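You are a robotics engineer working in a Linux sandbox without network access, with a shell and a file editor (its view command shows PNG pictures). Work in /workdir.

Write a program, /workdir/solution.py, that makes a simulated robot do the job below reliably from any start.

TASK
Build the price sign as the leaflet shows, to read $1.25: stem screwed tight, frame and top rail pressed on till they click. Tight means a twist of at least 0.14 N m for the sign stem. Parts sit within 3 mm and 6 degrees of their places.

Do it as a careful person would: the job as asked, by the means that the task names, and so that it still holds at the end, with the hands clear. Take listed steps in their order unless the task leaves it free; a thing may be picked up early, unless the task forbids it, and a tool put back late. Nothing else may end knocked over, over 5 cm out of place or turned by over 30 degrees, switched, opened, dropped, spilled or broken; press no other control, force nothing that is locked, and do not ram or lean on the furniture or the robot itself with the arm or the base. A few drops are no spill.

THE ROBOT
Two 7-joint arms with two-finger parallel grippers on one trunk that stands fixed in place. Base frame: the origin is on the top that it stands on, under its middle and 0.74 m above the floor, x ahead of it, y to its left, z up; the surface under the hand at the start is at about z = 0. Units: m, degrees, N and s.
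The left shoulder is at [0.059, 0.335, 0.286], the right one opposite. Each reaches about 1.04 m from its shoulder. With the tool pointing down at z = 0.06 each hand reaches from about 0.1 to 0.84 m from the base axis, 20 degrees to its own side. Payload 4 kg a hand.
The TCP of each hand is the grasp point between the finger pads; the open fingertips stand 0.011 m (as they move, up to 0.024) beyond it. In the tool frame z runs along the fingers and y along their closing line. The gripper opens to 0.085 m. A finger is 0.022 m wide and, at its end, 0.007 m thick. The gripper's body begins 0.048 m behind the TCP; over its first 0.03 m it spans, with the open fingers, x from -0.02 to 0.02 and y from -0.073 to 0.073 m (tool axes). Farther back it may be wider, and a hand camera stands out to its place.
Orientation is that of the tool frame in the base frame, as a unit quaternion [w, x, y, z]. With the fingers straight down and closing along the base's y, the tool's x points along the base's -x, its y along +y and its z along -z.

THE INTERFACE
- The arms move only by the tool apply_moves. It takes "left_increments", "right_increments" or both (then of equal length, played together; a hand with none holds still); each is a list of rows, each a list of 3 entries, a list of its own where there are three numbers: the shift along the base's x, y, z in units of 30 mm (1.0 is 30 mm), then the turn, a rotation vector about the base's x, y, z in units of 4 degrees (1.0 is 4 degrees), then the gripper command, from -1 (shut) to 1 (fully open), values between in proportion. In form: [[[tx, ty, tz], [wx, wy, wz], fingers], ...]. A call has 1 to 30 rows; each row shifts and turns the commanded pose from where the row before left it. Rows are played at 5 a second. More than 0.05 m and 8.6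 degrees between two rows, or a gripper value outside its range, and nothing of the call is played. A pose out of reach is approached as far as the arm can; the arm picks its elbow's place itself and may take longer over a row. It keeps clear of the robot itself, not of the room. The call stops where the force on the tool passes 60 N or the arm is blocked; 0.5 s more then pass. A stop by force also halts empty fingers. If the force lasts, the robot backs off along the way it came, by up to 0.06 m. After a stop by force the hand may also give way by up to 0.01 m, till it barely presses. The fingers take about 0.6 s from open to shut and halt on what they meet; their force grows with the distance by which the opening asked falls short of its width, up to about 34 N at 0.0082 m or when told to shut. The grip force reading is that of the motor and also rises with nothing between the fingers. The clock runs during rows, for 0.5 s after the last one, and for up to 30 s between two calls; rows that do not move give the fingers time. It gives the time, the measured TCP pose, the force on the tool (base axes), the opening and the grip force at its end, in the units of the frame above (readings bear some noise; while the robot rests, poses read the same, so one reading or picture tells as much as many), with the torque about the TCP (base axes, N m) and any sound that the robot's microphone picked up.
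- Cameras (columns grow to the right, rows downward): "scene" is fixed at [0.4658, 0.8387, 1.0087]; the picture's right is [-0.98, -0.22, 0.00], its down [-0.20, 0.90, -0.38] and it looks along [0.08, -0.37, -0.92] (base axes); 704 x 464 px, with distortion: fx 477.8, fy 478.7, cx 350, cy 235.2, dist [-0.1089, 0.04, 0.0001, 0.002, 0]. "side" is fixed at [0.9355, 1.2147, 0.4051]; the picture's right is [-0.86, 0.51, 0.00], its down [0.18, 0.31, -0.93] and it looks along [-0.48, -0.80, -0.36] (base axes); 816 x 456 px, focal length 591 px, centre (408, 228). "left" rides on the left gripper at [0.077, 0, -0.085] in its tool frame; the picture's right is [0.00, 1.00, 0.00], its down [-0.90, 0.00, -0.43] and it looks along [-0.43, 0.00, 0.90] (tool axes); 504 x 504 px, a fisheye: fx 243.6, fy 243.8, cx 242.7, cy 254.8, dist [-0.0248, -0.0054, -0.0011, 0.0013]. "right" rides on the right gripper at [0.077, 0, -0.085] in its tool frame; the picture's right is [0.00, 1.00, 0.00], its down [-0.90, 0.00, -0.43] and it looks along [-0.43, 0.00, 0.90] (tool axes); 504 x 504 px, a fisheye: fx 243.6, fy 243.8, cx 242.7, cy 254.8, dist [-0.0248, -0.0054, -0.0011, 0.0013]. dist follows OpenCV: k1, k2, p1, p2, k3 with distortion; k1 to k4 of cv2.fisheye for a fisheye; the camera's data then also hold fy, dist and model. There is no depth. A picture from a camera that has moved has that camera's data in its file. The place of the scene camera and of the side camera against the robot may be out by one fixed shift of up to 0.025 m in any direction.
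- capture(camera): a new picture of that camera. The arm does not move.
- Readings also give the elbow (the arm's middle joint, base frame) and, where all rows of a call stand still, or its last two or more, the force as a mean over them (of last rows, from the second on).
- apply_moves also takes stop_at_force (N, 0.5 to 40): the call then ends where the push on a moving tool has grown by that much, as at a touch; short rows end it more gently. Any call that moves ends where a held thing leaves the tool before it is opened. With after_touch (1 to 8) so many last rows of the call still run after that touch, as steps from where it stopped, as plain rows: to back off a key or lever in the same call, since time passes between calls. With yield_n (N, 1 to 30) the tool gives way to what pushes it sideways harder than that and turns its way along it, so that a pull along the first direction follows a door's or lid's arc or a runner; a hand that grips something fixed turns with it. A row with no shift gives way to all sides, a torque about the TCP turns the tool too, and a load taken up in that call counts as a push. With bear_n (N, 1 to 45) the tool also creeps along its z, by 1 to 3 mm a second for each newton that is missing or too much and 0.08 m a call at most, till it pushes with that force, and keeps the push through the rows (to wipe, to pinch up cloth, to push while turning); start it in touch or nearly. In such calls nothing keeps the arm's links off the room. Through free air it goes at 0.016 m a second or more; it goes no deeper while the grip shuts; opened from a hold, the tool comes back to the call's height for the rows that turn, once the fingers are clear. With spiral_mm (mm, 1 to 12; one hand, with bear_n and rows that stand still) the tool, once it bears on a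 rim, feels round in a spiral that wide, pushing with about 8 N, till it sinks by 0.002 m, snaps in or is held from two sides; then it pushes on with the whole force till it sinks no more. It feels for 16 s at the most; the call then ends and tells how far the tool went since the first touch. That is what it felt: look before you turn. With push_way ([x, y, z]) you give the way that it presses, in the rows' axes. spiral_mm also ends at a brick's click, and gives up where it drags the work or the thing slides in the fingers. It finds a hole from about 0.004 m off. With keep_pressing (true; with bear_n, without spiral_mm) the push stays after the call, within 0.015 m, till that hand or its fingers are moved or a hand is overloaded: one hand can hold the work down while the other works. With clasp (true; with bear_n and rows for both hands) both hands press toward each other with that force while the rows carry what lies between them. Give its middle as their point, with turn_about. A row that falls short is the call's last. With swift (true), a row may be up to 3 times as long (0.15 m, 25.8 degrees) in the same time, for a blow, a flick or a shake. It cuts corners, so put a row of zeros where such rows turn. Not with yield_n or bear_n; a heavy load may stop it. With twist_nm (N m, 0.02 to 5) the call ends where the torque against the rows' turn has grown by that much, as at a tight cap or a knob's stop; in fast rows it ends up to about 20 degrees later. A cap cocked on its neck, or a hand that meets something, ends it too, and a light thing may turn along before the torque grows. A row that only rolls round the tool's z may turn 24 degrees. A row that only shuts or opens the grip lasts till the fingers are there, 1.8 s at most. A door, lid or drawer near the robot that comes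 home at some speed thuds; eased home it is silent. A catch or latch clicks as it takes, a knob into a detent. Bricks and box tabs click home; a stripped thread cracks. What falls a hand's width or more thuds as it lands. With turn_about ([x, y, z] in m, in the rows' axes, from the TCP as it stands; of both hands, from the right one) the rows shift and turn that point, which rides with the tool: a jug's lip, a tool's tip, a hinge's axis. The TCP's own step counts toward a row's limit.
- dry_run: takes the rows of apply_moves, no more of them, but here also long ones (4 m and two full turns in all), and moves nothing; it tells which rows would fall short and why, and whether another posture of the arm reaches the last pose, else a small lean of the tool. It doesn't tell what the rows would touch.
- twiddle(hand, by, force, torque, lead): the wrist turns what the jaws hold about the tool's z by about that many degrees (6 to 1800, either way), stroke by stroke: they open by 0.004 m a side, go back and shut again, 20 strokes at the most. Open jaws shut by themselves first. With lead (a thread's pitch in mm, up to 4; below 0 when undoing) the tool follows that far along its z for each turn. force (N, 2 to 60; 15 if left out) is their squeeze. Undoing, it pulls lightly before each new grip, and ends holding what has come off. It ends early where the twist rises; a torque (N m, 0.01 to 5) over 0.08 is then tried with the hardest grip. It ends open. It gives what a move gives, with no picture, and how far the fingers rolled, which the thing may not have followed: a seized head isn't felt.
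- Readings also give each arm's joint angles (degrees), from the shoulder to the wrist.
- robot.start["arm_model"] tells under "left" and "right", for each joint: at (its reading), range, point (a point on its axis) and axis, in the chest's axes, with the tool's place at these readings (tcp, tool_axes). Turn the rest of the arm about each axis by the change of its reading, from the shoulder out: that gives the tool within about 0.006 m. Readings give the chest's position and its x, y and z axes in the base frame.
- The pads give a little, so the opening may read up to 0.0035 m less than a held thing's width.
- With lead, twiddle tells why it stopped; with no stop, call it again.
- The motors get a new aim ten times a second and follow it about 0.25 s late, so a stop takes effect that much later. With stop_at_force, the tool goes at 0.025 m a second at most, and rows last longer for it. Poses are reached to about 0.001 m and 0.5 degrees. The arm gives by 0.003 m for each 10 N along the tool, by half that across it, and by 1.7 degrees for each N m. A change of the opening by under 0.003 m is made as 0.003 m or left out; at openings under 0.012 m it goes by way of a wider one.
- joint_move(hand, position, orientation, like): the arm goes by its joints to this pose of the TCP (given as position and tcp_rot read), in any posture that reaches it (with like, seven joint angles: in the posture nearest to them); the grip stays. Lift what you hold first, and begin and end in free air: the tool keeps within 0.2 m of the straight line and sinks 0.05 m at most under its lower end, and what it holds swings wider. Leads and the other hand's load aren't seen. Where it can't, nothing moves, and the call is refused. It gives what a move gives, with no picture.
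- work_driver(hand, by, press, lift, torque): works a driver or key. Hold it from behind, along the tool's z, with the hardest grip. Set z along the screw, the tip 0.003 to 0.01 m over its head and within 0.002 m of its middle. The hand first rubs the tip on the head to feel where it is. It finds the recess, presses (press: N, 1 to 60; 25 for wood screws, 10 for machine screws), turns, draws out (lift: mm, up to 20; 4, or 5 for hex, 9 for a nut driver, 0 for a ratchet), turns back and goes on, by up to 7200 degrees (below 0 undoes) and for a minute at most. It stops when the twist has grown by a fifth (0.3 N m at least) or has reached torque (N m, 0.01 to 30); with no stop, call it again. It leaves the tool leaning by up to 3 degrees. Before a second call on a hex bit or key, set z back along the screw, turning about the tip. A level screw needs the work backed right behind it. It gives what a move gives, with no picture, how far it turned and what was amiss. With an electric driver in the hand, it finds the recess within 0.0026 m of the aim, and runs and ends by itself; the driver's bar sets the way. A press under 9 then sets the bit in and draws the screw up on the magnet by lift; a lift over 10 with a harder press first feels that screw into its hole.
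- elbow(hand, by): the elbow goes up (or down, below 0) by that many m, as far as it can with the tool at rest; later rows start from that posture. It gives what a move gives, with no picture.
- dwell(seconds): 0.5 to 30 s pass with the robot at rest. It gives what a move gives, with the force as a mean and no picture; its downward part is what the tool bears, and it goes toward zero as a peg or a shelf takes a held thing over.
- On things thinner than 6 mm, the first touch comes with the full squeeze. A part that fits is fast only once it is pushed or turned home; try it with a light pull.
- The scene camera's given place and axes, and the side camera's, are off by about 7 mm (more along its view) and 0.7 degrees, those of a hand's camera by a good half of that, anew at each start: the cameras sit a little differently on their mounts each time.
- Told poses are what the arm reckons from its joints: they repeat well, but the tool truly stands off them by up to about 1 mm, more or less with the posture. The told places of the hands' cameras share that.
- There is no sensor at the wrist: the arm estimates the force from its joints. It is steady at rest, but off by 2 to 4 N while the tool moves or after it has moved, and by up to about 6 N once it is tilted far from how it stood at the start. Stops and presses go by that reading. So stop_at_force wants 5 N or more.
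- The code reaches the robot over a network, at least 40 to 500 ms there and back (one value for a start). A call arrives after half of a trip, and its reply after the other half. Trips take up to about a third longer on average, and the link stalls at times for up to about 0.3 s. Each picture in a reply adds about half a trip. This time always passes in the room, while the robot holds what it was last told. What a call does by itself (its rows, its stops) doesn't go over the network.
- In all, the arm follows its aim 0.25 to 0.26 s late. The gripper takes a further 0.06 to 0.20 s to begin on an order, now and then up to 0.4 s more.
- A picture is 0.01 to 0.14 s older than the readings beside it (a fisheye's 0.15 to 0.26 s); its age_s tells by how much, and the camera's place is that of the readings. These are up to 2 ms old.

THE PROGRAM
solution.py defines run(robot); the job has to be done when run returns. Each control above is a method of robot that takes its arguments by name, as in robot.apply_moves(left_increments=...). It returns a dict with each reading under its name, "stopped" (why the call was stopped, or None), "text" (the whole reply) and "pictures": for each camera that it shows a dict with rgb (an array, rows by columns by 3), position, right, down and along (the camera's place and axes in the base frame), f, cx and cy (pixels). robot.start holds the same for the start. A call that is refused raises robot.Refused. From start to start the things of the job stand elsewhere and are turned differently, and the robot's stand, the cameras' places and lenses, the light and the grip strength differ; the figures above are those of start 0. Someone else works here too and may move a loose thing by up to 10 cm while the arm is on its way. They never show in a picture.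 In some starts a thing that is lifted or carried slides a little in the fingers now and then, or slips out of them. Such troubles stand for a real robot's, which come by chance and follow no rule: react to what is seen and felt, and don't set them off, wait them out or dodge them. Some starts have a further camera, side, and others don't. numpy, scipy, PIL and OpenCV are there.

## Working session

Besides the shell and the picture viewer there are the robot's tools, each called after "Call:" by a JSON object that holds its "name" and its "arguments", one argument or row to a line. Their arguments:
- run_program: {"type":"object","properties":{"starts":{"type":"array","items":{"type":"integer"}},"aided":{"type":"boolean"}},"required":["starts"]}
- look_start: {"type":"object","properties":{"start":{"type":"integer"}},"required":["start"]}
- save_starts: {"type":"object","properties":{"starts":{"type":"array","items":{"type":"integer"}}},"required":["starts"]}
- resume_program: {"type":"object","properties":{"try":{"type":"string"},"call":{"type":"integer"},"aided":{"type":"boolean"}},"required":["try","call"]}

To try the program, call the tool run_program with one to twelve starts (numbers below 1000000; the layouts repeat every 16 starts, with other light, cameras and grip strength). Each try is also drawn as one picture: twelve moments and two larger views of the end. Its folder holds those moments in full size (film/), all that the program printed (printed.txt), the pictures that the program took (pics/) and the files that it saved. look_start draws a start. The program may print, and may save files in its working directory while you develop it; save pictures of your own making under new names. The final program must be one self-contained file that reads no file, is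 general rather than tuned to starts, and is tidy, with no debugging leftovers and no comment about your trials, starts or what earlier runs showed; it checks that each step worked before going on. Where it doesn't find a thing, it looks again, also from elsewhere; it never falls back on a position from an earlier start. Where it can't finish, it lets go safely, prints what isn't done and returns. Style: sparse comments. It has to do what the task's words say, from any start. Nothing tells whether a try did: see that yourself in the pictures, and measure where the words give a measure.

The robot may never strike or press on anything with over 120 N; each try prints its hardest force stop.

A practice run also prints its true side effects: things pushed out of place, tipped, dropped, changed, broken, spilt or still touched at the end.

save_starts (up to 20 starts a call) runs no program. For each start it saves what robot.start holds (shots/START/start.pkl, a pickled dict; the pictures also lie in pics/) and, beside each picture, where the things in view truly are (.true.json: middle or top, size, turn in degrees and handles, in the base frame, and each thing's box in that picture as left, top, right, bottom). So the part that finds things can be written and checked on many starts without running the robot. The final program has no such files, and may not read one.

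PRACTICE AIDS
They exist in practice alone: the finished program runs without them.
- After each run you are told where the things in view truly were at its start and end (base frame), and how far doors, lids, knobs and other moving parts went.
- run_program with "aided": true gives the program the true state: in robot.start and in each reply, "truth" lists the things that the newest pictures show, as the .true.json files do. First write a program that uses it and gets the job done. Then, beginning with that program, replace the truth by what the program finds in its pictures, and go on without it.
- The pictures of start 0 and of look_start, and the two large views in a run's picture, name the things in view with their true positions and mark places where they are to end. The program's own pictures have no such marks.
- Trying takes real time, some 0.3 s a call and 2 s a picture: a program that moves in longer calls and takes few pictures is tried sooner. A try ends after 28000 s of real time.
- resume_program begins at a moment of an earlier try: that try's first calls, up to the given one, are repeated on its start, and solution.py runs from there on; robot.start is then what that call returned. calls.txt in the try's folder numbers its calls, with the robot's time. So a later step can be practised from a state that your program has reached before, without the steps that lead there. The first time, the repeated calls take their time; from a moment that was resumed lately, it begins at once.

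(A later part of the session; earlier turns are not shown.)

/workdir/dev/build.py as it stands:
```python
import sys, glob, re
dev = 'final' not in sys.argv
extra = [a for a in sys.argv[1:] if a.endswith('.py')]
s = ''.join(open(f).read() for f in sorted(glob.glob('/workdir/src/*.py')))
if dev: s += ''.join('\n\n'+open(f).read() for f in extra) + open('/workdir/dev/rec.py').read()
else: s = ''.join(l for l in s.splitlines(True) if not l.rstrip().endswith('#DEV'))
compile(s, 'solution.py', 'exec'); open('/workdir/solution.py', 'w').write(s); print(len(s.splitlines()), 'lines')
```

Call:
{"name": "run_program", "arguments": {
  "starts": [304,305,306,307,308,309,310,311,312,313,314,315],
  "aided": true
}}

```text
start 304: the program ran to its end; ended at 1733 s after 659 calls; force stops 0; side effects: none; picture: runs/027_start304/film.png
truly, at the start (base frame, m): sign foot middle [0.603, 0.432, 0.016], turned 150.0 degrees; sale flash middle [0.745, 0.639, 0.044], turned -129.0 degrees; dollar tile middle [0.444, 0.249, 0.038], turned -137.0 degrees; numeral one tile middle [0.544, 0.247, 0.038], turned -137.0 degrees; numeral two tile middle [0.492, 0.198, 0.038], turned -137.0 degrees; numeral five tile middle [0.449, 0.349, 0.038], turned -137.0 degrees; sign stem middle [0.471, 0.576, 0.012], turned 78.0 degrees; sign frame middle [0.778, 0.56, 0.059], turned -129.0 degrees; top rail middle [0.633, 0.716, 0.008], turned -96.0 degrees; numeral seven tile middle [0.497, 0.298, 0.038], turned -137.0 degrees; numeral nine tile middle [0.396, 0.3, 0.038], turned -137.0 degrees; fitting block middle [0.747, 0.586, 0.01], turned -129.0 degrees; numeral block middle [0.47, 0.273, 0.01], turned -137.0 degrees; orange t-shirt middle [0.089, 0.135,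 0.035], its own corners (two of the hem, then the upper outer ends) [[0.007, 0.193, 0.002], [0.052, 0.114, 0.001], [0.088, 0.036, 0.001], [0.12, 0.222, 0.001]], the middle of its top edge [0.185, 0.094, 0.01], 22% lying open; leaflet middle [0.821, 0.353, 0.133], turned -133.0 degrees
truly, at the end (base frame, m): sign foot middle [0.603, 0.432, 0.016], turned 149.0 degrees; sale flash middle [0.603, 0.432, 0.22], turned -135.0 degrees; dollar tile middle [0.651, 0.48, 0.136], turned -135.0 degrees; numeral one tile middle [0.62, 0.449, 0.136], turned -135.0 degrees; numeral two tile middle [0.587, 0.416, 0.136], turned -136.0 degrees; numeral five tile middle [0.555, 0.384, 0.136], turned -135.0 degrees; sign stem middle [0.603, 0.432, 0.056], turned -80.0 degrees; sign frame middle [0.603, 0.432, 0.129], turned -135.0 degrees; top rail middle [0.603, 0.432, 0.185], turned 45.0 degrees; orange t-shirt middle [0.089, 0.135, 0.035], its own corners (two of the hem, then the upper outer ends) [[0.007, 0.193, 0.002], [0.052, 0.114, 0.001], [0.088, 0.036, 0.001], [0.12, 0.222, 0.001]], the middle of its top edge [0.185, 0.094, 0.01], 22% lying open; numeral nine tile middle [0.412, 0.298, 0.038], turned -140.0 degrees; numeral seven tile middle [0.511, 0.291, 0.038], turned -139.0 degrees
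Trouble: the stem slipped out of the fingers
Trouble: the tile 1. slipped out of the fingers
Trouble: the tile 1. slipped out of the fingers
Trouble: the tile 2 slipped out of the fingers
Trouble: the tile 2 slipped out of the fingers
Trouble: the tile 5 slipped out of the fingers
Trouble: the rail slipped out of the fingers
Trouble: the left arm was stopped on its way (practice drop)
The sign is built.
REAL 2558 s, CPU 216 s, SIM 1733 s

start 305: the program ran to its end; ended at 977 s after 445 calls; force stops 0; side effects: none; picture: runs/027_start305/film.png
truly, at the start (base frame, m): sign foot middle [0.619, 0.431, 0.016], turned -151.0 degrees; sale flash middle [0.791, 0.645, 0.044], turned -145.0 degrees; dollar tile middle [0.399, 0.307, 0.038], turned -143.0 degrees; numeral one tile middle [0.498, 0.294, 0.038], turned -143.0 degrees; numeral two tile middle [0.441, 0.251, 0.038], turned -143.0 degrees; numeral five tile middle [0.415, 0.406, 0.038], turned -143.0 degrees; sign stem middle [0.696, 0.687, 0.012], turned 74.0 degrees; sign frame middle [0.802, 0.561, 0.059], turned -145.0 degrees; top rail middle [0.586, 0.705, 0.008], turned 25.0 degrees; numeral nine tile middle [0.357, 0.363, 0.038], turned -143.0 degrees; numeral seven tile middle [0.456, 0.35, 0.038], turned -143.0 degrees; numeral block middle [0.428, 0.328, 0.01], turned -143.0 degrees; orange t-shirt middle [0.089, 0.135, 0.035], its own corners (two of the hem, then the upper outer ends) [[0.007, 0.193, 0.002], [0.052, 0.114, 0.001], [0.088, 0.036, 0.001], [0.12, 0.222, 0.001]], the middle of its top edge [0.185, 0.094, 0.01], 22% lying open
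truly, at the end (base frame, m): sign foot middle [0.619, 0.431, 0.016], turned -151.0 degrees; sale flash middle [0.619, 0.431, 0.22], turned -135.0 degrees; dollar tile middle [0.666, 0.478, 0.136], turned -135.0 degrees; numeral one tile middle [0.634, 0.446, 0.136], turned -135.0 degrees; numeral two tile middle [0.603, 0.415, 0.136], turned -135.0 degrees; numeral five tile middle [0.571, 0.382, 0.136], turned -135.0 degrees; sign stem middle [0.619, 0.431, 0.056], turned 133.0 degrees; sign frame middle [0.619, 0.431, 0.129], turned -135.0 degrees; top rail middle [0.619, 0.431, 0.185], turned 45.0 degrees; numeral nine tile middle [0.357, 0.363, 0.038], turned -143.0 degrees; numeral seven tile middle [0.456, 0.35, 0.038], turned -143.0 degrees; orange t-shirt middle [0.089, 0.135, 0.035], its own corners (two of the hem, then the upper outer ends) [[0.007, 0.193, 0.002], [0.052, 0.114, 0.001], [0.088, 0.036, 0.001], [0.12, 0.222, 0.001]], the middle of its top edge [0.185, 0.094, 0.01], 22% lying open; numeral block middle [0.427, 0.329, 0.01], turned -143.0 degrees
Trouble: the tile 2 slipped out of the fingers
Trouble: the fingers missed the rail
Trouble: the flash slipped out of the fingers
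Trouble: the left arm was stopped on its way (practice drop)
The sign is built.
REAL 1538 s, CPU 133 s, SIM 977 s

start 306: the program ran to its end; ended at 1383 s after 577 calls; force stops 0; side effects: none; picture: runs/027_start306/film.png
truly, at the start (base frame, m): sign foot middle [0.449, 0.556, 0.016], turned 43.0 degrees; sale flash middle [0.754, 0.598, 0.044], turned -131.0 degrees; dollar tile middle [0.399, 0.304, 0.038], turned -137.0 degrees; numeral one tile middle [0.5, 0.303, 0.038], turned -137.0 degrees; numeral two tile middle [0.447, 0.254, 0.038], turned -137.0 degrees; numeral five tile middle [0.404, 0.405, 0.038], turned -137.0 degrees; sign stem middle [0.592, 0.644, 0.012], turned -117.0 degrees; sign frame middle [0.784, 0.518, 0.059], turned -131.0 degrees; top rail middle [0.58, 0.401, 0.008], turned -3.0 degrees; numeral seven tile middle [0.452, 0.354, 0.038], turned -137.0 degrees; numeral nine tile middle [0.351, 0.355, 0.038], turned -137.0 degrees; numeral block middle [0.426, 0.329, 0.01], turned -137.0 degrees; orange t-shirt middle [0.089, 0.135, 0.035], its own corners (two of the hem, then the upper outer ends) [[0.007, 0.193, 0.002], [0.052, 0.114, 0.001], [0.088, 0.036, 0.001], [0.12, 0.222, 0.001]], the middle of its top edge [0.185, 0.094, 0.01], 22% lying open; fitting block middle [0.754, 0.545, 0.01], turned -131.0 degrees
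truly, at the end (base frame, m): sign foot middle [0.449, 0.557, 0.016], turned 42.0 degrees; sale flash middle [0.449, 0.556, 0.22], turned -137.0 degrees; dollar tile middle [0.498, 0.602, 0.136], turned -137.0 degrees; numeral one tile middle [0.465, 0.572, 0.136], turned -137.0 degrees; numeral two tile middle [0.432, 0.542, 0.136], turned -137.0 degrees; numeral five tile middle [0.399, 0.51, 0.136], turned -137.0 degrees; sign stem middle [0.449, 0.557, 0.056], turned 139.0 degrees; sign frame middle [0.449, 0.557, 0.129], turned -137.0 degrees; top rail middle [0.449, 0.557, 0.185], turned 43.0 degrees; numeral nine tile middle [0.352, 0.355, 0.038], turned -136.0 degrees; numeral seven tile middle [0.452, 0.354, 0.038], turned -136.0 degrees; orange t-shirt middle [0.089, 0.135, 0.035], its own corners (two of the hem, then the upper outer ends) [[0.007, 0.193, 0.002], [0.052, 0.114, 0.001], [0.088, 0.036, 0.001], [0.12, 0.222, 0.001]], the middle of its top edge [0.185, 0.094, 0.01], 22% lying open; numeral block middle [0.426, 0.329, 0.01], turned -136.0 degrees
Trouble: the frame slipped out of the fingers
Trouble: something is in the way of the fingers at the frame
Trouble: the tile $ slipped out of the fingers
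Trouble: the left arm was stopped on its way (practice drop)
Trouble: the flash slipped out of the fingers
The sign is built.
REAL 2069 s, CPU 179 s, SIM 1383 s

start 307: the program ran to its end; ended at 1081 s after 442 calls; force stops 0; side effects: none; picture: runs/027_start307/film.png
truly, at the start (base frame, m): sign foot middle [0.559, 0.481, 0.016], turned -34.0 degrees; sale flash middle [0.762, 0.647, 0.044], turned -159.0 degrees; dollar tile middle [0.405, 0.277, 0.038], turned -130.0 degrees; numeral one tile middle [0.505, 0.287, 0.038], turned -130.0 degrees; numeral two tile middle [0.458, 0.232, 0.038], turned -130.0 degrees; numeral five tile middle [0.398, 0.377, 0.038], turned -130.0 degrees; sign stem middle [0.584, 0.313, 0.012], turned -53.0 degrees; sign frame middle [0.752, 0.562, 0.059], turned -159.0 degrees; top rail middle [0.599, 0.687, 0.008], turned 35.0 degrees; numeral seven tile middle [0.452, 0.332, 0.038], turned -130.0 degrees; numeral nine tile middle [0.352, 0.323, 0.038], turned -130.0 degrees; orange t-shirt middle [0.089, 0.135, 0.035], its own corners (two of the hem, then the upper outer ends) [[0.007, 0.193, 0.002], [0.052, 0.114, 0.001], [0.088, 0.036, 0.001], [0.12, 0.222, 0.001]], the middle of its top edge [0.185, 0.094, 0.01], 22% lying open; fitting block middle [0.737, 0.599, 0.01], turned -159.0 degrees; numeral block middle [0.428, 0.305, 0.01], turned -130.0 degrees
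truly, at the end (base frame, m): sign foot middle [0.559, 0.481, 0.016], turned -35.0 degrees; sale flash middle [0.559, 0.481, 0.22], turned -135.0 degrees; dollar tile middle [0.606, 0.529, 0.136], turned -135.0 degrees; numeral one tile middle [0.574, 0.497, 0.136], turned -135.0 degrees; numeral two tile middle [0.543, 0.466, 0.136], turned -135.0 degrees; numeral five tile middle [0.51, 0.434, 0.136], turned -135.0 degrees; sign stem middle [0.559, 0.481, 0.056], turned 110.0 degrees; sign frame middle [0.559, 0.481, 0.129], turned -135.0 degrees; top rail middle [0.559, 0.481, 0.185], turned 45.0 degrees; numeral seven tile middle [0.452, 0.331, 0.038], turned -131.0 degrees; numeral nine tile middle [0.352, 0.322, 0.038], turned -131.0 degrees; orange t-shirt middle [0.089, 0.135, 0.035], its own corners (two of the hem, then the upper outer ends) [[0.007, 0.193, 0.002], [0.052, 0.114, 0.001], [0.088, 0.036, 0.001], [0.12, 0.222, 0.001]], the middle of its top edge [0.185, 0.094, 0.01], 22% lying open; numeral block middle [0.429, 0.304, 0.01], turned -131.0 degrees
Trouble: the frame slipped out of the fingers
Trouble: the tile 1. slipped out of the fingers
Trouble: the tile 5 slipped out of the fingers
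The sign is built.
REAL 1636 s, CPU 134 s, SIM 1081 s

start 308: the program ran to its end; ended at 1103 s after 474 calls; force stops 0; side effects: none; picture: runs/027_start308/film.png
truly, at the start (base frame, m): sign foot middle [0.494, 0.513, 0.016], turned -47.0 degrees; sale flash middle [0.785, 0.638, 0.044], turned -139.0 degrees; dollar tile middle [0.445, 0.284, 0.038], turned -143.0 degrees; numeral one tile middle [0.544, 0.271, 0.038], turned -143.0 degrees; numeral two tile middle [0.487, 0.228, 0.038], turned -143.0 degrees; numeral five tile middle [0.46, 0.383, 0.038], turned -143.0 degrees; sign stem middle [0.664, 0.458, 0.012], turned -80.0 degrees; sign frame middle [0.804, 0.555, 0.059], turned -139.0 degrees; top rail middle [0.636, 0.678, 0.008], turned -92.0 degrees; numeral nine tile middle [0.403, 0.34, 0.038], turned -143.0 degrees; orange t-shirt middle [0.089, 0.135, 0.035], its own corners (two of the hem, then the upper outer ends) [[0.007, 0.193, 0.002], [0.052, 0.114, 0.001], [0.088, 0.036, 0.001], [0.12, 0.222, 0.001]], the middle of its top edge [0.185, 0.094, 0.01], 22% lying open; numeral seven tile middle [0.502, 0.327, 0.038], turned -143.0 degrees; numeral block middle [0.473, 0.305, 0.01], turned -143.0 degrees; leaflet middle [0.708, 0.224, 0.133], turned -133.0 degrees
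truly, at the end (base frame, m): sign foot middle [0.494, 0.513, 0.016], turned -46.0 degrees; sale flash middle [0.494, 0.513, 0.22], turned -135.0 degrees; dollar tile middle [0.542, 0.56, 0.136], turned -135.0 degrees; numeral one tile middle [0.51, 0.528, 0.136], turned -136.0 degrees; numeral two tile middle [0.478, 0.498, 0.136], turned -135.0 degrees; numeral five tile middle [0.446, 0.466, 0.136], turned -136.0 degrees; sign stem middle [0.494, 0.513, 0.056], turned 125.0 degrees; sign frame middle [0.494, 0.513, 0.129], turned -135.0 degrees; top rail middle [0.494, 0.513, 0.185], turned 45.0 degrees; numeral nine tile middle [0.402, 0.34, 0.038], turned -143.0 degrees; orange t-shirt middle [0.089, 0.135, 0.035], its own corners (two of the hem, then the upper outer ends) [[0.007, 0.193, 0.002], [0.052, 0.114, 0.001], [0.088, 0.036, 0.001], [0.12, 0.222, 0.001]], the middle of its top edge [0.185, 0.094, 0.01], 22% lying open; numeral seven tile middle [0.502, 0.327, 0.038], turned -143.0 degrees; numeral block middle [0.473, 0.306, 0.01], turned -143.0 degrees
Trouble: the frame slipped out of the fingers
Trouble: the tile $ slipped out of the fingers
Trouble: the tile 2 slipped out of the fingers
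Trouble: the tile 5 slipped out of the fingers
Trouble: the left arm was stopped on its way (practice drop)
The sign is built.
REAL 1695 s, CPU 151 s, SIM 1103 s

start 309: the program ran to its end; ended at 1332 s after 565 calls; force stops 0; side effects: none; picture: runs/027_start309/film.png
truly, at the start (base frame, m): sign foot middle [0.59, 0.445, 0.016], turned -64.0 degrees; sale flash middle [0.78, 0.645, 0.044], turned -159.0 degrees; dollar tile middle [0.364, 0.362, 0.038], turned -150.0 degrees; numeral one tile middle [0.461, 0.337, 0.038], turned -150.0 degrees; numeral two tile middle [0.398, 0.301, 0.038], turned -150.0 degrees; numeral five tile middle [0.391, 0.459, 0.038], turned -150.0 degrees; sign stem middle [0.505, 0.266, 0.012], turned -112.0 degrees; sign frame middle [0.769, 0.561, 0.059], turned -159.0 degrees; top rail middle [0.567, 0.65, 0.008], turned -107.0 degrees; numeral nine tile middle [0.329, 0.423, 0.038], turned -150.0 degrees; numeral seven tile middle [0.426, 0.398, 0.038], turned -150.0 degrees; numeral block middle [0.395, 0.38, 0.01], turned -150.0 degrees; orange t-shirt middle [0.089, 0.135, 0.035], its own corners (two of the hem, then the upper outer ends) [[0.007, 0.193, 0.002], [0.052, 0.114, 0.001], [0.088, 0.036, 0.001], [0.12, 0.222, 0.001]], the middle of its top edge [0.185, 0.094, 0.01], 22% lying open
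truly, at the end (base frame, m): sign foot middle [0.59, 0.446, 0.016], turned -69.0 degrees; sale flash middle [0.589, 0.446, 0.22], turned -135.0 degrees; dollar tile middle [0.638, 0.493, 0.136], turned -135.0 degrees; numeral one tile middle [0.605, 0.462, 0.136], turned -135.0 degrees; numeral two tile middle [0.574, 0.431, 0.136], turned -136.0 degrees; numeral five tile middle [0.542, 0.398, 0.136], turned -135.0 degrees; sign stem middle [0.59, 0.446, 0.056], turned 24.0 degrees; sign frame middle [0.59, 0.446, 0.129], turned -135.0 degrees; top rail middle [0.59, 0.446, 0.185], turned -135.0 degrees; numeral nine tile middle [0.329, 0.422, 0.038], turned -150.0 degrees; numeral seven tile middle [0.426, 0.397, 0.038], turned -150.0 degrees; numeral block middle [0.395, 0.38, 0.01], turned -150.0 degrees; orange t-shirt middle [0.089, 0.135, 0.035], its own corners (two of the hem, then the upper outer ends) [[0.007, 0.193, 0.002], [0.052, 0.114, 0.001], [0.088, 0.036, 0.001], [0.12, 0.222, 0.001]], the middle of its top edge [0.185, 0.094, 0.01], 22% lying open
Trouble: the stem slipped out of the fingers
Trouble: the left arm was stopped on its way (practice drop)
Trouble: the rail slipped out of the fingers
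Trouble: the rail slipped out of the fingers
Trouble: the flash slipped out of the fingers
Trouble: the fingers missed the flash
Trouble: the left arm was stopped on its way (practice drop)
The sign is built.
REAL 2004 s, CPU 192 s, SIM 1332 s

start 310: the program ran to its end; ended at 1255 s after 563 calls; force stops 0; side effects: none; picture: runs/027_start310/film.png
truly, at the start (base frame, m): sign foot middle [0.612, 0.441, 0.016], turned -47.0 degrees; sale flash middle [0.772, 0.636, 0.044], turned -154.0 degrees; dollar tile middle [0.363, 0.379, 0.038], turned -135.0 degrees; numeral one tile middle [0.463, 0.381, 0.038], turned -135.0 degrees; numeral two tile middle [0.413, 0.33, 0.038], turned -135.0 degrees; numeral five tile middle [0.364, 0.479, 0.038], turned -135.0 degrees; sign stem middle [0.508, 0.582, 0.012], turned -5.0 degrees; sign frame middle [0.769, 0.551, 0.059], turned -154.0 degrees; top rail middle [0.622, 0.726, 0.008], turned -122.0 degrees; numeral seven tile middle [0.414, 0.43, 0.038], turned -135.0 degrees; numeral nine tile middle [0.313, 0.428, 0.038], turned -135.0 degrees; numeral block middle [0.388, 0.405, 0.01], turned -135.0 degrees; orange t-shirt middle [0.089, 0.135, 0.035], its own corners (two of the hem, then the upper outer ends) [[0.007, 0.193, 0.002], [0.052, 0.114, 0.001], [0.088, 0.036, 0.001], [0.12, 0.222, 0.001]], the middle of its top edge [0.185, 0.094, 0.01], 22% lying open
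truly, at the end (base frame, m): sign foot middle [0.612, 0.441, 0.016], turned -47.0 degrees; sale flash middle [0.612, 0.441, 0.22], turned -135.0 degrees; dollar tile middle [0.659, 0.489, 0.136], turned -135.0 degrees; numeral one tile middle [0.627, 0.457, 0.136], turned -135.0 degrees; numeral two tile middle [0.597, 0.426, 0.136], turned -135.0 degrees; numeral five tile middle [0.564, 0.394, 0.136], turned -135.0 degrees; sign stem middle [0.612, 0.441, 0.056], turned 127.0 degrees; sign frame middle [0.612, 0.441, 0.129], turned -135.0 degrees; top rail middle [0.612, 0.441, 0.185], turned -135.0 degrees; numeral seven tile middle [0.414, 0.43, 0.038], turned -135.0 degrees; numeral nine tile middle [0.313, 0.429, 0.038], turned -135.0 degrees; numeral block middle [0.388, 0.405, 0.01], turned -135.0 degrees; orange t-shirt middle [0.089, 0.135, 0.035], its own corners (two of the hem, then the upper outer ends) [[0.007, 0.193, 0.002], [0.052, 0.114, 0.001], [0.088, 0.036, 0.001], [0.12, 0.222, 0.001]], the middle of its top edge [0.185, 0.094, 0.01], 22% lying open
Trouble: the stem slipped out of the fingers
Trouble: the left arm was stopped on its way (stopped in row 3 (left hand): the held thing left the tool; the commanded pose is now the measured one)
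Trouble: the left arm was stopped on its way (practice drop)
Trouble: the fingers missed the rail
Trouble: the rail slipped out of the fingers
Trouble: the flash slipped out of the fingers
The sign is built.
REAL 1906 s, CPU 176 s, SIM 1255 s

start 311: the program ran to its end; ended at 2003 s after 803 calls; force stops 0; side effects: none; picture: runs/027_start311/film.png
truly, at the start (base frame, m): sign foot middle [0.478, 0.561, 0.016], turned -74.0 degrees; sale flash middle [0.685, 0.57, 0.044], turned -123.0 degrees; dollar tile middle [0.394, 0.327, 0.038], turned -159.0 degrees; numeral one tile middle [0.486, 0.287, 0.038], turned -159.0 degrees; numeral two tile middle [0.419, 0.261, 0.038], turned -159.0 degrees; numeral five tile middle [0.436, 0.418, 0.038], turned -159.0 degrees; sign stem middle [0.627, 0.365, 0.012], turned 147.0 degrees; sign frame middle [0.727, 0.496, 0.059], turned -123.0 degrees; top rail middle [0.671, 0.729, 0.008], turned -165.0 degrees; numeral nine tile middle [0.369, 0.392, 0.038], turned -159.0 degrees; numeral seven tile middle [0.461, 0.352, 0.038], turned -159.0 degrees; numeral block middle [0.428, 0.34, 0.01], turned -159.0 degrees; orange t-shirt middle [0.089, 0.135, 0.035], its own corners (two of the hem, then the upper outer ends) [[0.007, 0.193, 0.002], [0.052, 0.114, 0.001], [0.088, 0.036, 0.001], [0.12, 0.222, 0.001]], the middle of its top edge [0.185, 0.094, 0.01], 22% lying open; fitting block middle [0.693, 0.517, 0.01], turned -123.0 degrees; leaflet middle [0.743, 0.253, 0.133], turned -135.0 degrees
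truly, at the end (base frame, m): sign foot middle [0.478, 0.563, 0.016], turned -74.0 degrees; sale flash middle [0.478, 0.562, 0.22], turned -160.0 degrees; dollar tile middle [0.541, 0.587, 0.136], turned -160.0 degrees; numeral one tile middle [0.498, 0.571, 0.136], turned -160.0 degrees; numeral two tile middle [0.457, 0.555, 0.136], turned -160.0 degrees; numeral five tile middle [0.414, 0.539, 0.136], turned -159.0 degrees; sign stem middle [0.478, 0.563, 0.056], turned -58.0 degrees; sign frame middle [0.478, 0.563, 0.129], turned -160.0 degrees; top rail middle [0.478, 0.563, 0.185], turned -160.0 degrees; numeral nine tile middle [0.369, 0.392, 0.038], turned -159.0 degrees; numeral seven tile middle [0.461, 0.353, 0.038], turned -159.0 degrees; orange t-shirt middle [0.089, 0.135, 0.035], its own corners (two of the hem, then the upper outer ends) [[0.007, 0.193, 0.002], [0.052, 0.114, 0.001], [0.088, 0.036, 0.001], [0.12, 0.222, 0.001]], the middle of its top edge [0.185, 0.094, 0.01], 22% lying open; numeral block middle [0.428, 0.34, 0.01], turned -159.0 degrees; fitting block middle [0.692, 0.517, 0.01], turned -123.0 degrees
Trouble: the left arm was stopped on its way (practice drop)
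Trouble: the stem does not go in
Trouble: the frame slipped out of the fingers
Trouble: the foot is not where it was seen
Trouble: the tile $ slipped out of the fingers
Trouble: the flash slipped out of the fingers
Trouble: the flash is not where it was seen
Trouble: the flash is not where it was seen
Trouble: the fingers missed the flash
Trouble: the fingers missed the flash
Trouble: the fingers missed the flash
Trouble: the flash slipped out of the fingers
The sign is built.
REAL 2948 s, CPU 334 s, SIM 2003 s

start 312: the program ran to its end; ended at 866 s after 403 calls; force stops 0; side effects: none; picture: runs/027_start312/film.png
truly, at the start (base frame, m): sign foot middle [0.496, 0.518, 0.016], turned -33.0 degrees; sale flash middle [0.711, 0.632, 0.044], turned -126.0 degrees; dollar tile middle [0.359, 0.357, 0.038], turned -132.0 degrees; numeral one tile middle [0.459, 0.365, 0.038], turned -132.0 degrees; numeral two tile middle [0.411, 0.311, 0.038], turned -132.0 degrees; numeral five tile middle [0.354, 0.458, 0.038], turned -132.0 degrees; sign stem middle [0.591, 0.69, 0.012], turned -131.0 degrees; sign frame middle [0.749, 0.556, 0.059], turned -126.0 degrees; top rail middle [0.66, 0.674, 0.011], turned -135.0 degrees; numeral seven tile middle [0.406, 0.411, 0.038], turned -132.0 degrees; orange t-shirt middle [0.089, 0.135, 0.035], its own corners (two of the hem, then the upper outer ends) [[0.007, 0.193, 0.002], [0.052, 0.114, 0.001], [0.088, 0.036, 0.001], [0.12, 0.222, 0.001]], the middle of its top edge [0.185, 0.094, 0.01], 22% lying open; numeral nine tile middle [0.306, 0.404, 0.038], turned -132.0 degrees; numeral block middle [0.383, 0.384, 0.01], turned -132.0 degrees; fitting block middle [0.716, 0.579, 0.01],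 turned -126.0 degrees; leaflet middle [0.716, 0.276, 0.133], turned -142.0 degrees
truly, at the end (base frame, m): sign foot middle [0.494, 0.518, 0.016], turned -35.0 degrees; sale flash middle [0.495, 0.518, 0.22], turned -135.0 degrees; dollar tile middle [0.541, 0.566, 0.136], turned -135.0 degrees; numeral one tile middle [0.511, 0.534, 0.136], turned -135.0 degrees; numeral two tile middle [0.479, 0.502, 0.136], turned -135.0 degrees; numeral five tile middle [0.446, 0.469, 0.136], turned -134.0 degrees; sign stem middle [0.494, 0.518, 0.056], turned 122.0 degrees; sign frame middle [0.494, 0.518, 0.129], turned -135.0 degrees; top rail middle [0.494, 0.518, 0.185], turned -135.0 degrees; numeral seven tile middle [0.406, 0.411, 0.038], turned -132.0 degrees; numeral nine tile middle [0.306, 0.404, 0.038], turned -132.0 degrees; numeral block middle [0.382, 0.384, 0.01], turned -132.0 degrees; orange t-shirt middle [0.089, 0.135, 0.035], its own corners (two of the hem, then the upper outer ends) [[0.007, 0.193, 0.002], [0.052, 0.114, 0.001], [0.088, 0.036, 0.001], [0.12, 0.222, 0.001]], the middle of its top edge [0.185, 0.094, 0.01], 22% lying open; fitting block middle [0.716, 0.579, 0.01], turned -126.0 degrees
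Trouble: the tile 1. slipped out of the fingers
Trouble: the left arm was stopped on its way (stopped in row 3 (left hand): the held thing left the tool; the commanded pose is now the measured one)
Trouble: the left arm was stopped on its way (practice drop)
The sign is built.
REAL 1375 s, CPU 101 s, SIM 866 s

start 313: the program ran to its end; ended at 1042 s after 433 calls; force stops 0; side effects: none; picture: runs/027_start313/film.png
truly, at the start (base frame, m): sign foot middle [0.505, 0.572, 0.016], turned -149.0 degrees; sale flash middle [0.791, 0.641, 0.044], turned -128.0 degrees; dollar tile middle [0.395, 0.344, 0.038], turned -143.0 degrees; numeral one tile middle [0.495, 0.33, 0.038], turned -143.0 degrees; numeral two tile middle [0.437, 0.287, 0.038], turned -143.0 degrees; numeral five tile middle [0.411, 0.443, 0.038], turned -143.0 degrees; sign stem middle [0.594, 0.48, 0.012], turned -13.0 degrees; sign frame middle [0.825, 0.563, 0.059], turned -128.0 degrees; top rail middle [0.659, 0.693, 0.008], turned -166.0 degrees; numeral nine tile middle [0.353, 0.4, 0.038], turned -143.0 degrees; numeral seven tile middle [0.453, 0.387, 0.038], turned -143.0 degrees; numeral block middle [0.424, 0.365, 0.01], turned -143.0 degrees; orange t-shirt middle [0.089, 0.135, 0.035], its own corners (two of the hem, then the upper outer ends) [[0.007, 0.193, 0.002], [0.052, 0.114, 0.001], [0.088, 0.036, 0.001], [0.12, 0.222, 0.001]], the middle of its top edge [0.185, 0.094, 0.01], 22% lying open
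truly, at the end (base frame, m): sign foot middle [0.505, 0.572, 0.016], turned -150.0 degrees; sale flash middle [0.505, 0.572, 0.22], turned -135.0 degrees; dollar tile middle [0.553, 0.62, 0.136], turned -136.0 degrees; numeral one tile middle [0.521, 0.588, 0.136], turned -135.0 degrees; numeral two tile middle [0.489, 0.557, 0.136], turned -135.0 degrees; numeral five tile middle [0.457, 0.525, 0.136], turned -135.0 degrees; sign stem middle [0.505, 0.572, 0.056], turned 143.0 degrees; sign frame middle [0.505, 0.572, 0.129], turned -135.0 degrees; top rail middle [0.505, 0.572, 0.185], turned 45.0 degrees; numeral nine tile middle [0.353, 0.399, 0.038], turned -143.0 degrees; numeral seven tile middle [0.453, 0.386, 0.038], turned -143.0 degrees; numeral block middle [0.424, 0.365, 0.01], turned -143.0 degrees; orange t-shirt middle [0.089, 0.135, 0.035], its own corners (two of the hem, then the upper outer ends) [[0.007, 0.193, 0.002], [0.052, 0.114, 0.001], [0.088, 0.036, 0.001], [0.12, 0.222, 0.001]], the middle of its top edge [0.185, 0.094, 0.01], 22% lying open
Trouble: the frame slipped out of the fingers
Trouble: the tile 1. slipped out of the fingers
Trouble: the tile 5 slipped out of the fingers
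The sign is built.
REAL 1583 s, CPU 130 s, SIM 1042 s

start 314: the program ran to its end; ended at 2272 s after 890 calls; force stops 0; side effects: none; picture: runs/027_start314/film.png
truly, at the start (base frame, m): sign foot middle [0.493, 0.545, 0.016], turned 15.0 degrees; sale flash middle [0.74, 0.677, 0.044], turned -128.0 degrees; dollar tile middle [0.392, 0.316, 0.038], turned -140.0 degrees; numeral one tile middle [0.492, 0.308, 0.038], turned -140.0 degrees; numeral two tile middle [0.437, 0.262, 0.038], turned -140.0 degrees; numeral five tile middle [0.403, 0.416, 0.038], turned -140.0 degrees; sign stem middle [0.601, 0.41, 0.012], turned 90.0 degrees; sign frame middle [0.775, 0.599, 0.059], turned -128.0 degrees; top rail middle [0.633, 0.734, 0.008], turned -109.0 degrees; numeral seven tile middle [0.447, 0.362, 0.038], turned -140.0 degrees; numeral nine tile middle [0.347, 0.37, 0.038], turned -140.0 degrees; orange t-shirt middle [0.089, 0.135, 0.035], its own corners (two of the hem, then the upper outer ends) [[0.007, 0.193, 0.002], [0.052, 0.114, 0.001], [0.088, 0.036, 0.001], [0.12, 0.222, 0.001]], the middle of its top edge [0.185, 0.094, 0.01], 22% lying open; numeral block middle [0.42, 0.339, 0.01], turned -140.0 degrees; fitting block middle [0.743, 0.624, 0.01], turned -128.0 degrees
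truly, at the end (base frame, m): sign foot middle [0.494, 0.546, 0.016], turned 17.0 degrees; sale flash middle [0.494, 0.547, 0.22], turned -132.0 degrees; dollar tile middle [0.538, 0.597, 0.136], turned -132.0 degrees; numeral one tile middle [0.509, 0.564, 0.136], turned -132.0 degrees; numeral two tile middle [0.479, 0.53, 0.136], turned -132.0 degrees; numeral five tile middle [0.448, 0.496, 0.136], turned -132.0 degrees; sign stem middle [0.494, 0.546, 0.056], turned 111.0 degrees; sign frame middle [0.494, 0.546, 0.129], turned -132.0 degrees; top rail middle [0.494, 0.546, 0.185], turned -132.0 degrees; numeral nine tile middle [0.347, 0.37, 0.038], turned -140.0 degrees; numeral seven tile middle [0.447, 0.362, 0.038], turned -141.0 degrees; orange t-shirt middle [0.089, 0.135, 0.035], its own corners (two of the hem, then the upper outer ends) [[0.007, 0.193, 0.002], [0.052, 0.114, 0.001], [0.088, 0.036, 0.001], [0.12, 0.222, 0.001]], the middle of its top edge [0.185, 0.094, 0.01], 22% lying open; numeral block middle [0.42, 0.339, 0.01], turned -140.0 degrees
Trouble: the stem slipped out of the fingers
Trouble: the stem slipped out of the fingers
Trouble: the frame slipped out of the fingers
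Trouble: the tile $ slipped out of the fingers
Trouble: the tile $ slipped out of the fingers
Trouble: the tile 5 slipped out of the fingers
Trouble: the left arm was stopped on its way (stopped in row 1 (left hand): the held thing left the tool; the commanded pose is now the measured one)
Trouble: the tile 5 slipped out of the fingers
Trouble: the rail slipped out of the fingers
Trouble: the flash slipped out of the fingers
Trouble: the flash is not where it was seen
Trouble: the flash is not where it was seen
Trouble: the fingers missed the flash
Trouble: the fingers missed the flash
Trouble: the flash is not where it was seen
Trouble: the flash is not where it was seen
Trouble: the flash is not where it was seen
Trouble: the flash is not where it was seen
The sign is built.
REAL 3350 s, CPU 450 s, SIM 2272 s

start 315: the program ran to its end; ended at 1450 s after 552 calls; force stops 0; side effects: none; picture: runs/027_start315/film.png
truly, at the start (base frame, m): sign foot middle [0.607, 0.432, 0.016], turned -158.0 degrees; sale flash middle [0.78, 0.625, 0.044], turned -131.0 degrees; dollar tile middle [0.366, 0.355, 0.038], turned -141.0 degrees; numeral one tile middle [0.466, 0.346, 0.038], turned -141.0 degrees; numeral two tile middle [0.41, 0.3, 0.038], turned -141.0 degrees; numeral five tile middle [0.378, 0.455, 0.038], turned -141.0 degrees; sign stem middle [0.488, 0.597, 0.012], turned -109.0 degrees; sign frame middle [0.81, 0.545, 0.059], turned -131.0 degrees; top rail middle [0.66, 0.73, 0.008], turned -173.0 degrees; numeral nine tile middle [0.322, 0.409, 0.038], turned -141.0 degrees; numeral seven tile middle [0.422, 0.4, 0.038], turned -141.0 degrees; numeral block middle [0.394, 0.377, 0.01], turned -141.0 degrees; orange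 t-shirt middle [0.089, 0.135, 0.035], its own corners (two of the hem, then the upper outer ends) [[0.007, 0.193, 0.002], [0.052, 0.114, 0.001], [0.088, 0.036, 0.001], [0.12, 0.222, 0.001]], the middle of its top edge [0.185, 0.094, 0.01], 22% lying open
truly, at the end (base frame, m): sign foot middle [0.607, 0.432, 0.016], turned -159.0 degrees; sale flash middle [0.607, 0.432, 0.22], turned -136.0 degrees; dollar tile middle [0.655, 0.479, 0.136], turned -136.0 degrees; numeral one tile middle [0.622, 0.448, 0.136], turned -136.0 degrees; numeral two tile middle [0.591, 0.417, 0.136], turned -136.0 degrees; numeral five tile middle [0.557, 0.385, 0.136], turned -136.0 degrees; sign stem middle [0.607, 0.432, 0.056], turned 120.0 degrees; sign frame middle [0.607, 0.432, 0.129], turned -136.0 degrees; top rail middle [0.607, 0.432, 0.185], turned 44.0 degrees; numeral nine tile middle [0.322, 0.41, 0.038], turned -142.0 degrees; numeral seven tile middle [0.421, 0.401, 0.038], turned -142.0 degrees; numeral block middle [0.394, 0.377, 0.01], turned -142.0 degrees; orange t-shirt middle [0.089, 0.135, 0.035], its own corners (two of the hem, then the upper outer ends) [[0.007, 0.193, 0.002], [0.052, 0.114, 0.001], [0.088, 0.036, 0.001], [0.12, 0.222, 0.001]], the middle of its top edge [0.185, 0.094, 0.01], 22% lying open
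Trouble: the stem can't be looked at
Trouble: the stem can't be looked at
Trouble: the tile 1. slipped out of the fingers
Trouble: the tile 1. slipped out of the fingers
Trouble: the left arm was stopped on its way (stopped in row 1 (left hand): the held thing left the tool; the commanded pose is now the measured one)
Trouble: the tile 2 slipped out of the fingers
Trouble: the flash slipped out of the fingers
Trouble: the flash is not where it was seen
The sign is built.
REAL 2077 s, CPU 187 s, SIM 1449 s
```

```bash
cd /workdir; python dev/build.py final; grep -c DROP runs/027*/notes.txt | tr '\n' ' '; echo; for r in 311 314 315; do echo == $r; n=$(grep -n "DROP flash" runs/027_start$r/notes.txt | head -1 | cut -d: -f1); tail -n +$n runs/027_start$r/notes.txt | grep -v "candidate\|hold " | cut -c1-130 | head -60; done
```

```text
1928 lines
runs/027_start304/notes.txt:5 runs/027_start305/notes.txt:3 runs/027_start306/notes.txt:4 runs/027_start307/notes.txt:2 runs/027_start308/notes.txt:5 runs/027_start309/notes.txt:5 runs/027_start310/notes.txt:4 runs/027_start311/notes.txt:5 runs/027_start312/notes.txt:2 runs/027_start313/notes.txt:2 runs/027_start314/notes.txt:6 runs/027_start315/notes.txt:2 
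== 311
#533 DROP flash: 0.55 0.55 0.30 ERR -0.7 1.3 64.8 y0.1
#533 TROUBLE foot: the flash slipped out of the fingers ERR 0.7 -0.8 0.0 y22.1
#543 located flash: 0.82 ERR 4.5 0.7 -8.5 y3.3
#551 located flash: 0.88 ERR 0.9 -2.1 -8.5 y2.8
#555 follow flash: 0.37 -0.30 -0.00 9.73 -0.00 2.38 0.00 ERR -5.2 5.6 -8.5 y0.4
#555 located flash: 0.50 ERR 0.9 -2.1 -8.5 y2.8
#555 TROUBLE foot: the flash is not where it was seen ERR -0.5 0.2 0.0 y22.2
#567 located flash: 0.91 ERR -2.9 2.8 -8.5 y42.6
#575 located flash: 0.93 ERR 1.1 -3.0 -8.5 y3.0
#578 follow flash: 0.32 5.23 0.00 7.90 0.00 -1.59 0.00 ERR -1.6 5.5 -8.5 y4.6
#578 located flash: 0.51 ERR 1.1 -3.0 -8.5 y3.0
#578 TROUBLE foot: the flash is not where it was seen ERR -0.4 0.1 0.0 y22.1
#589 UNWIND left foot: -136.10 38.20 -88.80 107.40 -2.40 56.70 -4.60 ERR -0.4 0.1 0.0 y22.1
#593 located flash: 0.87 ERR 2.2 -0.1 -8.5 y1.0
#601 located flash: 1.42 ERR 0.0 0.1 -0.7 y0.3
#604 follow flash: 0.72 -0.47 -1.71 0.80 -0.97 -0.14 0.13 ERR -0.7 0.4 0.5 y0.4
#608 grip flash: 0.00 0.16 1.25 -1.90 0.07 -0.71 0.11
#610 TROUBLE foot: the fingers missed the flash ERR -0.5 0.3 0.0 y22.3
#621 UNWIND left foot: -117.70 24.10 -64.60 109.90 -21.20 52.90 12.20 ERR -0.5 0.3 0.0 y21.3
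#637 located flash: 1.44 ERR 0.1 0.6 -0.4 y-0.4
#640 follow flash: 0.76 -0.46 -1.60 0.62 -1.11 -0.16 0.02 ERR -0.6 0.8 0.6 y-0.3
#644 grip flash: 0.00 0.94 -0.60 -1.19 -0.04 -0.41 -0.15
#646 TROUBLE foot: the fingers missed the flash ERR -0.3 0.2 0.0 y21.3
#656 located flash: 1.40 ERR -0.0 0.9 -0.5 y-0.2
#660 follow flash: 0.83 -0.54 -1.39 -0.62 -1.61 0.20 -0.33 ERR 0.2 0.2 -0.1 y-0.4
#663 grip flash: 24.00 0.01 -0.24 0.27 0.08 0.06 0.01
#663 lift flash: -66.92 38.64 27.71 ERR 0.2 0.2 -0.1 y-0.4
#681 located flash: 1.55 ERR -0.3 -0.0 -0.5 y-0.1
#684 follow flash: 0.92 -0.59 0.00 0.10 -0.00 -0.07 0.00 ERR -0.5 -0.6 -0.5 y0.0
#687 grip flash: 0.00 2.57 0.88 -11.17 -0.25 0.68 0.19
#689 TROUBLE foot: the fingers missed the flash ERR -0.3 0.2 0.0 y21.3
#700 located flash: 1.59 ERR 0.5 0.6 -0.5 y-0.4
#709 located flash: 1.57 ERR 0.2 0.2 -0.5 y-0.2
#712 follow flash: 0.92 -0.01 -0.00 0.27 -0.00 0.21 -0.00 ERR 0.0 0.4 -0.5 y-0.4
#715 grip flash: 24.00 0.18 -0.62 -0.42 -0.16 0.20 -0.03
#715 lift flash: 0.00 0.00 65.00 ERR 0.0 0.4 -0.5 y-0.4
#720 DROP flash: 0.70 0.69 0.14 ERR 0.2 0.7 64.1 y-0.4
#720 TROUBLE foot: the flash slipped out of the fingers ERR -0.3 -0.1 0.0 y21.4
#730 located flash: 1.53 ERR 0.1 0.5 -0.5 y-0.5
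#739 located flash: 1.47 ERR -0.3 0.5 -0.5 y-0.5
#742 follow flash: 0.91 -0.33 0.00 -0.28 -0.00 -0.23 0.00 ERR -0.1 -0.0 -0.5 y-0.3
#745 grip flash: 24.00 1.15 -0.01 0.36 -0.01 0.25 0.16
#745 lift flash: 0.00 0.00 65.00 ERR -0.1 -0.0 -0.5 y-0.3
#755 meet flash: 0.95 -2.07 -0.11 -0.75 -0.35 0.47 -0.08 ERR -1.5 2.0 -0.2 y-0.1
#758 grip flash: 2.90 0.35 0.12 0.67 0.01 -0.25 0.30
#768 meet flash: 0.98 0.16 0.16 -0.65 -0.10 1.10 0.33 ERR 1.2 2.5 2.0 y0.1
#771 grip flash: 3.20 0.40 0.10 0.11 -0.11 -0.16 -0.10
#775 UNWIND right foot: 69.00 10.40 22.80 97.00 -4.20 73.40 -45.40 ERR 0.1 -0.0 0.0 y21.3
#783 follow foot: 0.97 -0.45 -0.40 -0.00 0.00 0.00 -0.04 ERR -0.4 0.1 0.0 y21.3
#783 held flash:  ERR 0.9 -0.9 -0.4 y0.1
#787 follow foot: 0.94 -0.19 0.12 0.00 0.00 0.00 -0.12 ERR -0.5 0.3 0.0 y21.1
#787 held flash:  ERR 0.7 -0.8 0.0 y0.2
#789 aim flash: 0.52 0.14 0.01 0.03 0.00 0.04
#790 felt flash: 0.32 -0.10 12.21 0.03 0.00 0.04
#791 spiralled flash: 0.17 -1.93 0.50 1.09 0.05 0.04
#792 follow foot: 0.91 0.15 0.04 0.00 0.00 0.00 -0.09 ERR -0.3 0.2 0.0 y21.1
#801 follow foot: 0.93 1.15 0.33 0.00 0.00 0.00 0.29 ERR 0.6 -0.5 0.0 y21.3
#801 adjust flash: 0.78 -0.13 0.00 0.29 -0.00 -0.25 -0.00 ERR 0.3 0.4 0.1 y0.3
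== 314
#647 DROP flash: 0.74 0.67 0.14 ERR 1.1 0.2 19.2 y-0.1
#647 TROUBLE foot: the flash slipped out of the fingers ERR 1.0 -1.2 0.0 y34.0
#657 located flash: 0.96 ERR -202.7 -75.8 104.4 y-22.9
#665 located flash: 0.92 ERR -208.6 -83.7 97.5 y38.0
#668 follow flash: 0.14 0.75 0.15 -0.47 0.00 0.15 0.09 ERR -209.0 -84.0 96.7 y36.8
#668 located flash: 0.07 ERR -208.6 -83.7 97.5 y38.0
#668 TROUBLE foot: the flash is not where it was seen ERR -0.2 -0.0 0.0 y34.0
#669 UNWIND left foot: -160.30 6.90 -146.30 104.50 1.40 67.70 -95.80 ERR -0.2 -0.0 0.0 y34.0
#680 UNWIND left foot: -115.90 32.80 -64.90 96.10 -12.60 65.10 19.80 ERR -0.2 -0.0 0.0 y34.0
#684 located flash: 0.87 ERR -215.3 -85.0 102.3 y-32.1
#692 located flash: 0.65 ERR -215.3 -85.0 102.3 y-32.1
#692 TROUBLE foot: the flash is not where it was seen ERR 0.0 -0.1 0.0 y34.0
#702 located flash: 0.92 ERR -199.5 -73.3 105.0 y-22.2
#710 located flash: 0.74 ERR -203.2 -86.3 87.3 y-4.8
#713 follow flash: 1.00 0.00 -0.00 0.00 0.00 0.00 0.00 ERR -203.2 -86.3 87.3 y-4.8
#716 grip flash: 16.10 1.00 -0.35 0.47 -0.13 -0.05 -0.23
#718 TROUBLE foot: the fingers missed the flash ERR -0.1 0.2 0.0 y34.1
#730 located flash: 0.82 ERR -212.6 -81.1 114.1 y-41.8
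#738 located flash: 1.06 ERR -207.0 -88.2 94.5 y11.0
#741 follow flash: 1.00 0.00 -0.00 0.00 0.00 0.00 0.00 ERR -207.0 -88.2 94.5 y11.0
#744 grip flash: 16.10 2.17 -0.03 0.10 0.43 0.05 0.35
#746 TROUBLE foot: the fingers missed the flash ERR -0.1 -0.0 0.0 y34.1
#754 located flash: 0.91 ERR -192.5 -67.7 91.2 y-80.4
#757 follow flash: 0.16 -0.21 0.06 0.39 -0.02 0.04 0.01 ERR -192.8 -68.0 91.3 y-80.2
#757 located flash: 0.13 ERR -192.5 -67.7 91.2 y-80.4
#757 TROUBLE foot: the flash is not where it was seen ERR -0.1 -1.0 0.0 y32.1
#766 UNWIND left foot: -124.00 20.00 -64.40 110.40 -26.40 57.20 34.50 ERR -0.1 -1.0 0.0 y32.1
#770 located flash: 0.79 ERR -226.3 -82.7 109.0 y-6.3
#778 located flash: 0.73 ERR -200.9 -71.2 96.3 y-51.7
#781 follow flash: 0.14 0.04 0.05 0.10 0.02 -0.01 -0.02 ERR -200.9 -71.3 96.3 y-51.6
#781 located flash: 0.34 ERR -200.9 -71.2 96.3 y-51.7
#781 TROUBLE foot: the flash is not where it was seen ERR 0.0 0.6 0.0 y34.6
#791 located flash: 0.91 ERR -202.4 -70.1 103.5 y-24.3
#799 located flash: 0.95 ERR -211.2 -89.9 93.1 y54.3
#802 follow flash: 0.21 0.16 0.06 0.04 0.00 -0.03 0.03 ERR -211.2 -89.9 93.2 y53.9
#802 located flash: 0.10 ERR -211.2 -89.9 93.1 y54.3
#802 TROUBLE foot: the flash is not where it was seen ERR 0.2 0.6 0.0 y34.6
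#813 located flash: 0.72 ERR -219.2 -79.0 99.7 y-35.5
#821 located flash: 0.87 ERR -212.4 -85.2 94.2 y-65.7
#824 follow flash: 0.15 -1.32 -0.26 -1.35 0.03 0.01 0.17 ERR -213.3 -86.1 92.8 y-64.9
#824 located flash: 0.19 ERR -212.4 -85.2 94.2 y-65.7
#824 TROUBLE foot: the flash is not where it was seen ERR 0.1 0.6 0.0 y34.7
#833 UNWIND left foot: -130.90 40.10 -89.20 104.70 2.10 58.00 6.00 ERR 0.1 0.6 0.0 y34.7
#837 located flash: 0.83 ERR 0.9 -0.8 -1.6 y-0.6
#845 located flash: 1.39 ERR -0.4 -0.2 -0.2 y-0.3
#848 follow flash: 1.00 0.05 0.07 -0.04 0.15 -0.00 0.02 ERR -0.3 -0.2 -0.3 y-0.3
#851 grip flash: 2.80 0.72 0.66 0.67 0.17 0.14 -0.14
#851 lift flash: 0.00 0.00 65.00 ERR -0.3 -0.2 -0.3 y-0.3
#860 follow foot: 0.98 -0.11 0.04 0.00 0.00 0.00 -0.02 ERR -0.1 0.5 0.0 y34.5
#860 held flash:  ERR 0.0 0.1 0.3 y-0.4
#871 follow foot: 0.98 -0.01 0.40 0.00 0.00 0.00 -0.07 ERR -0.4 0.7 0.0 y34.5
#871 held flash:  ERR 0.5 0.4 -0.0 y-0.4
#875 follow foot: 1.00 -0.02 -0.15 0.00 0.00 0.00 0.12 ERR -0.3 0.6 0.0 y34.6
#875 held flash:  ERR -0.0 0.6 0.7 y-0.4
#877 aim flash: -0.13 -0.71 0.51 0.03 -0.07 0.03
#878 felt flash: 0.88 -0.34 0.51 0.03 -0.07 0.03
#879 follow foot: 0.99 0.49 -0.41 0.00 0.00 0.00 -0.08 ERR 0.4 0.7 0.0 y34.5
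#888 follow foot: 0.93 -1.03 -1.21 0.00 0.00 0.00 0.09 ERR 0.7 -0.8 0.0 y34.6
#888 adjust flash: 0.84 0.35 0.00 -0.52 -0.00 -0.01 0.00 ERR 0.9 -1.6 -0.7 y-0.1
== 315
#470 DROP flash: 0.60 0.42 0.31 ERR 0.3 -1.2 63.4 y-0.6
#470 TROUBLE foot: the flash slipped out of the fingers ERR 0.8 -1.0 0.0 y-35.6
#479 UNWIND left foot: -124.30 44.20 -88.20 96.30 7.20 65.20 -15.40 ERR 0.8 -1.0 0.0 y-35.6
#483 located leaflet: 0.44
#483 located flash: 0.75 ERR 47.6 56.4 -91.9 y-11.9
#492 located flash: 0.84 ERR 38.9 50.1 -92.4 y60.5
#495 follow flash: 0.16 -0.40 -0.29 -0.88 -0.00 -0.49 0.17 ERR 38.1 49.6 -93.0 y57.1
#495 located flash: 0.19 ERR 38.9 50.1 -92.4 y60.5
#495 TROUBLE foot: the flash is not where it was seen ERR -0.8 0.1 0.0 y-35.4
#506 UNWIND left foot: -130.10 59.60 -109.40 107.20 29.20 63.00 -38.30 ERR -0.8 0.1 0.0 y-35.4
#510 located leaflet: 0.76
#510 located flash: 0.72 ERR -0.5 -0.0 0.3 y0.5
#518 located flash: 1.50 ERR -0.4 -0.1 0.3 y0.2
#521 follow flash: 0.99 -0.47 -0.46 -0.24 -0.04 -0.14 -0.09 ERR -0.3 0.6 0.1 y0.1
#524 grip flash: 2.70 -0.09 -0.96 1.11 0.10 0.22 -0.03
#524 lift flash: 0.00 0.00 65.00 ERR -0.3 0.6 0.1 y0.1
#532 follow foot: 1.00 0.31 -0.02 0.00 0.00 0.00 0.09 ERR -0.6 -0.2 0.0 y-35.7
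#532 held flash:  ERR 0.3 0.5 -0.2 y0.1
#536 follow foot: 0.99 -0.12 0.54 0.00 0.00 0.00 -0.03 ERR -0.6 0.4 0.0 y-35.7
#536 held flash:  ERR 0.5 0.5 -0.9 y0.1
#538 aim flash: -0.21 0.29 -0.66 -0.04 0.01 0.00
#540 felt flash: 0.29 0.37 -0.16 -0.04 0.01 0.00
#541 follow foot: 0.97 -0.17 -0.04 0.00 0.00 0.00 -0.14 ERR -0.7 0.4 0.0 y-35.9
#550 follow foot: 0.95 1.77 -0.47 0.00 0.00 0.00 0.18 ERR 0.8 -0.5 0.0 y-35.7
#550 adjust flash: 0.85 0.04 0.00 -0.45 0.00 0.21 -0.00 ERR 0.7 -0.6 -0.7 y0.1
```

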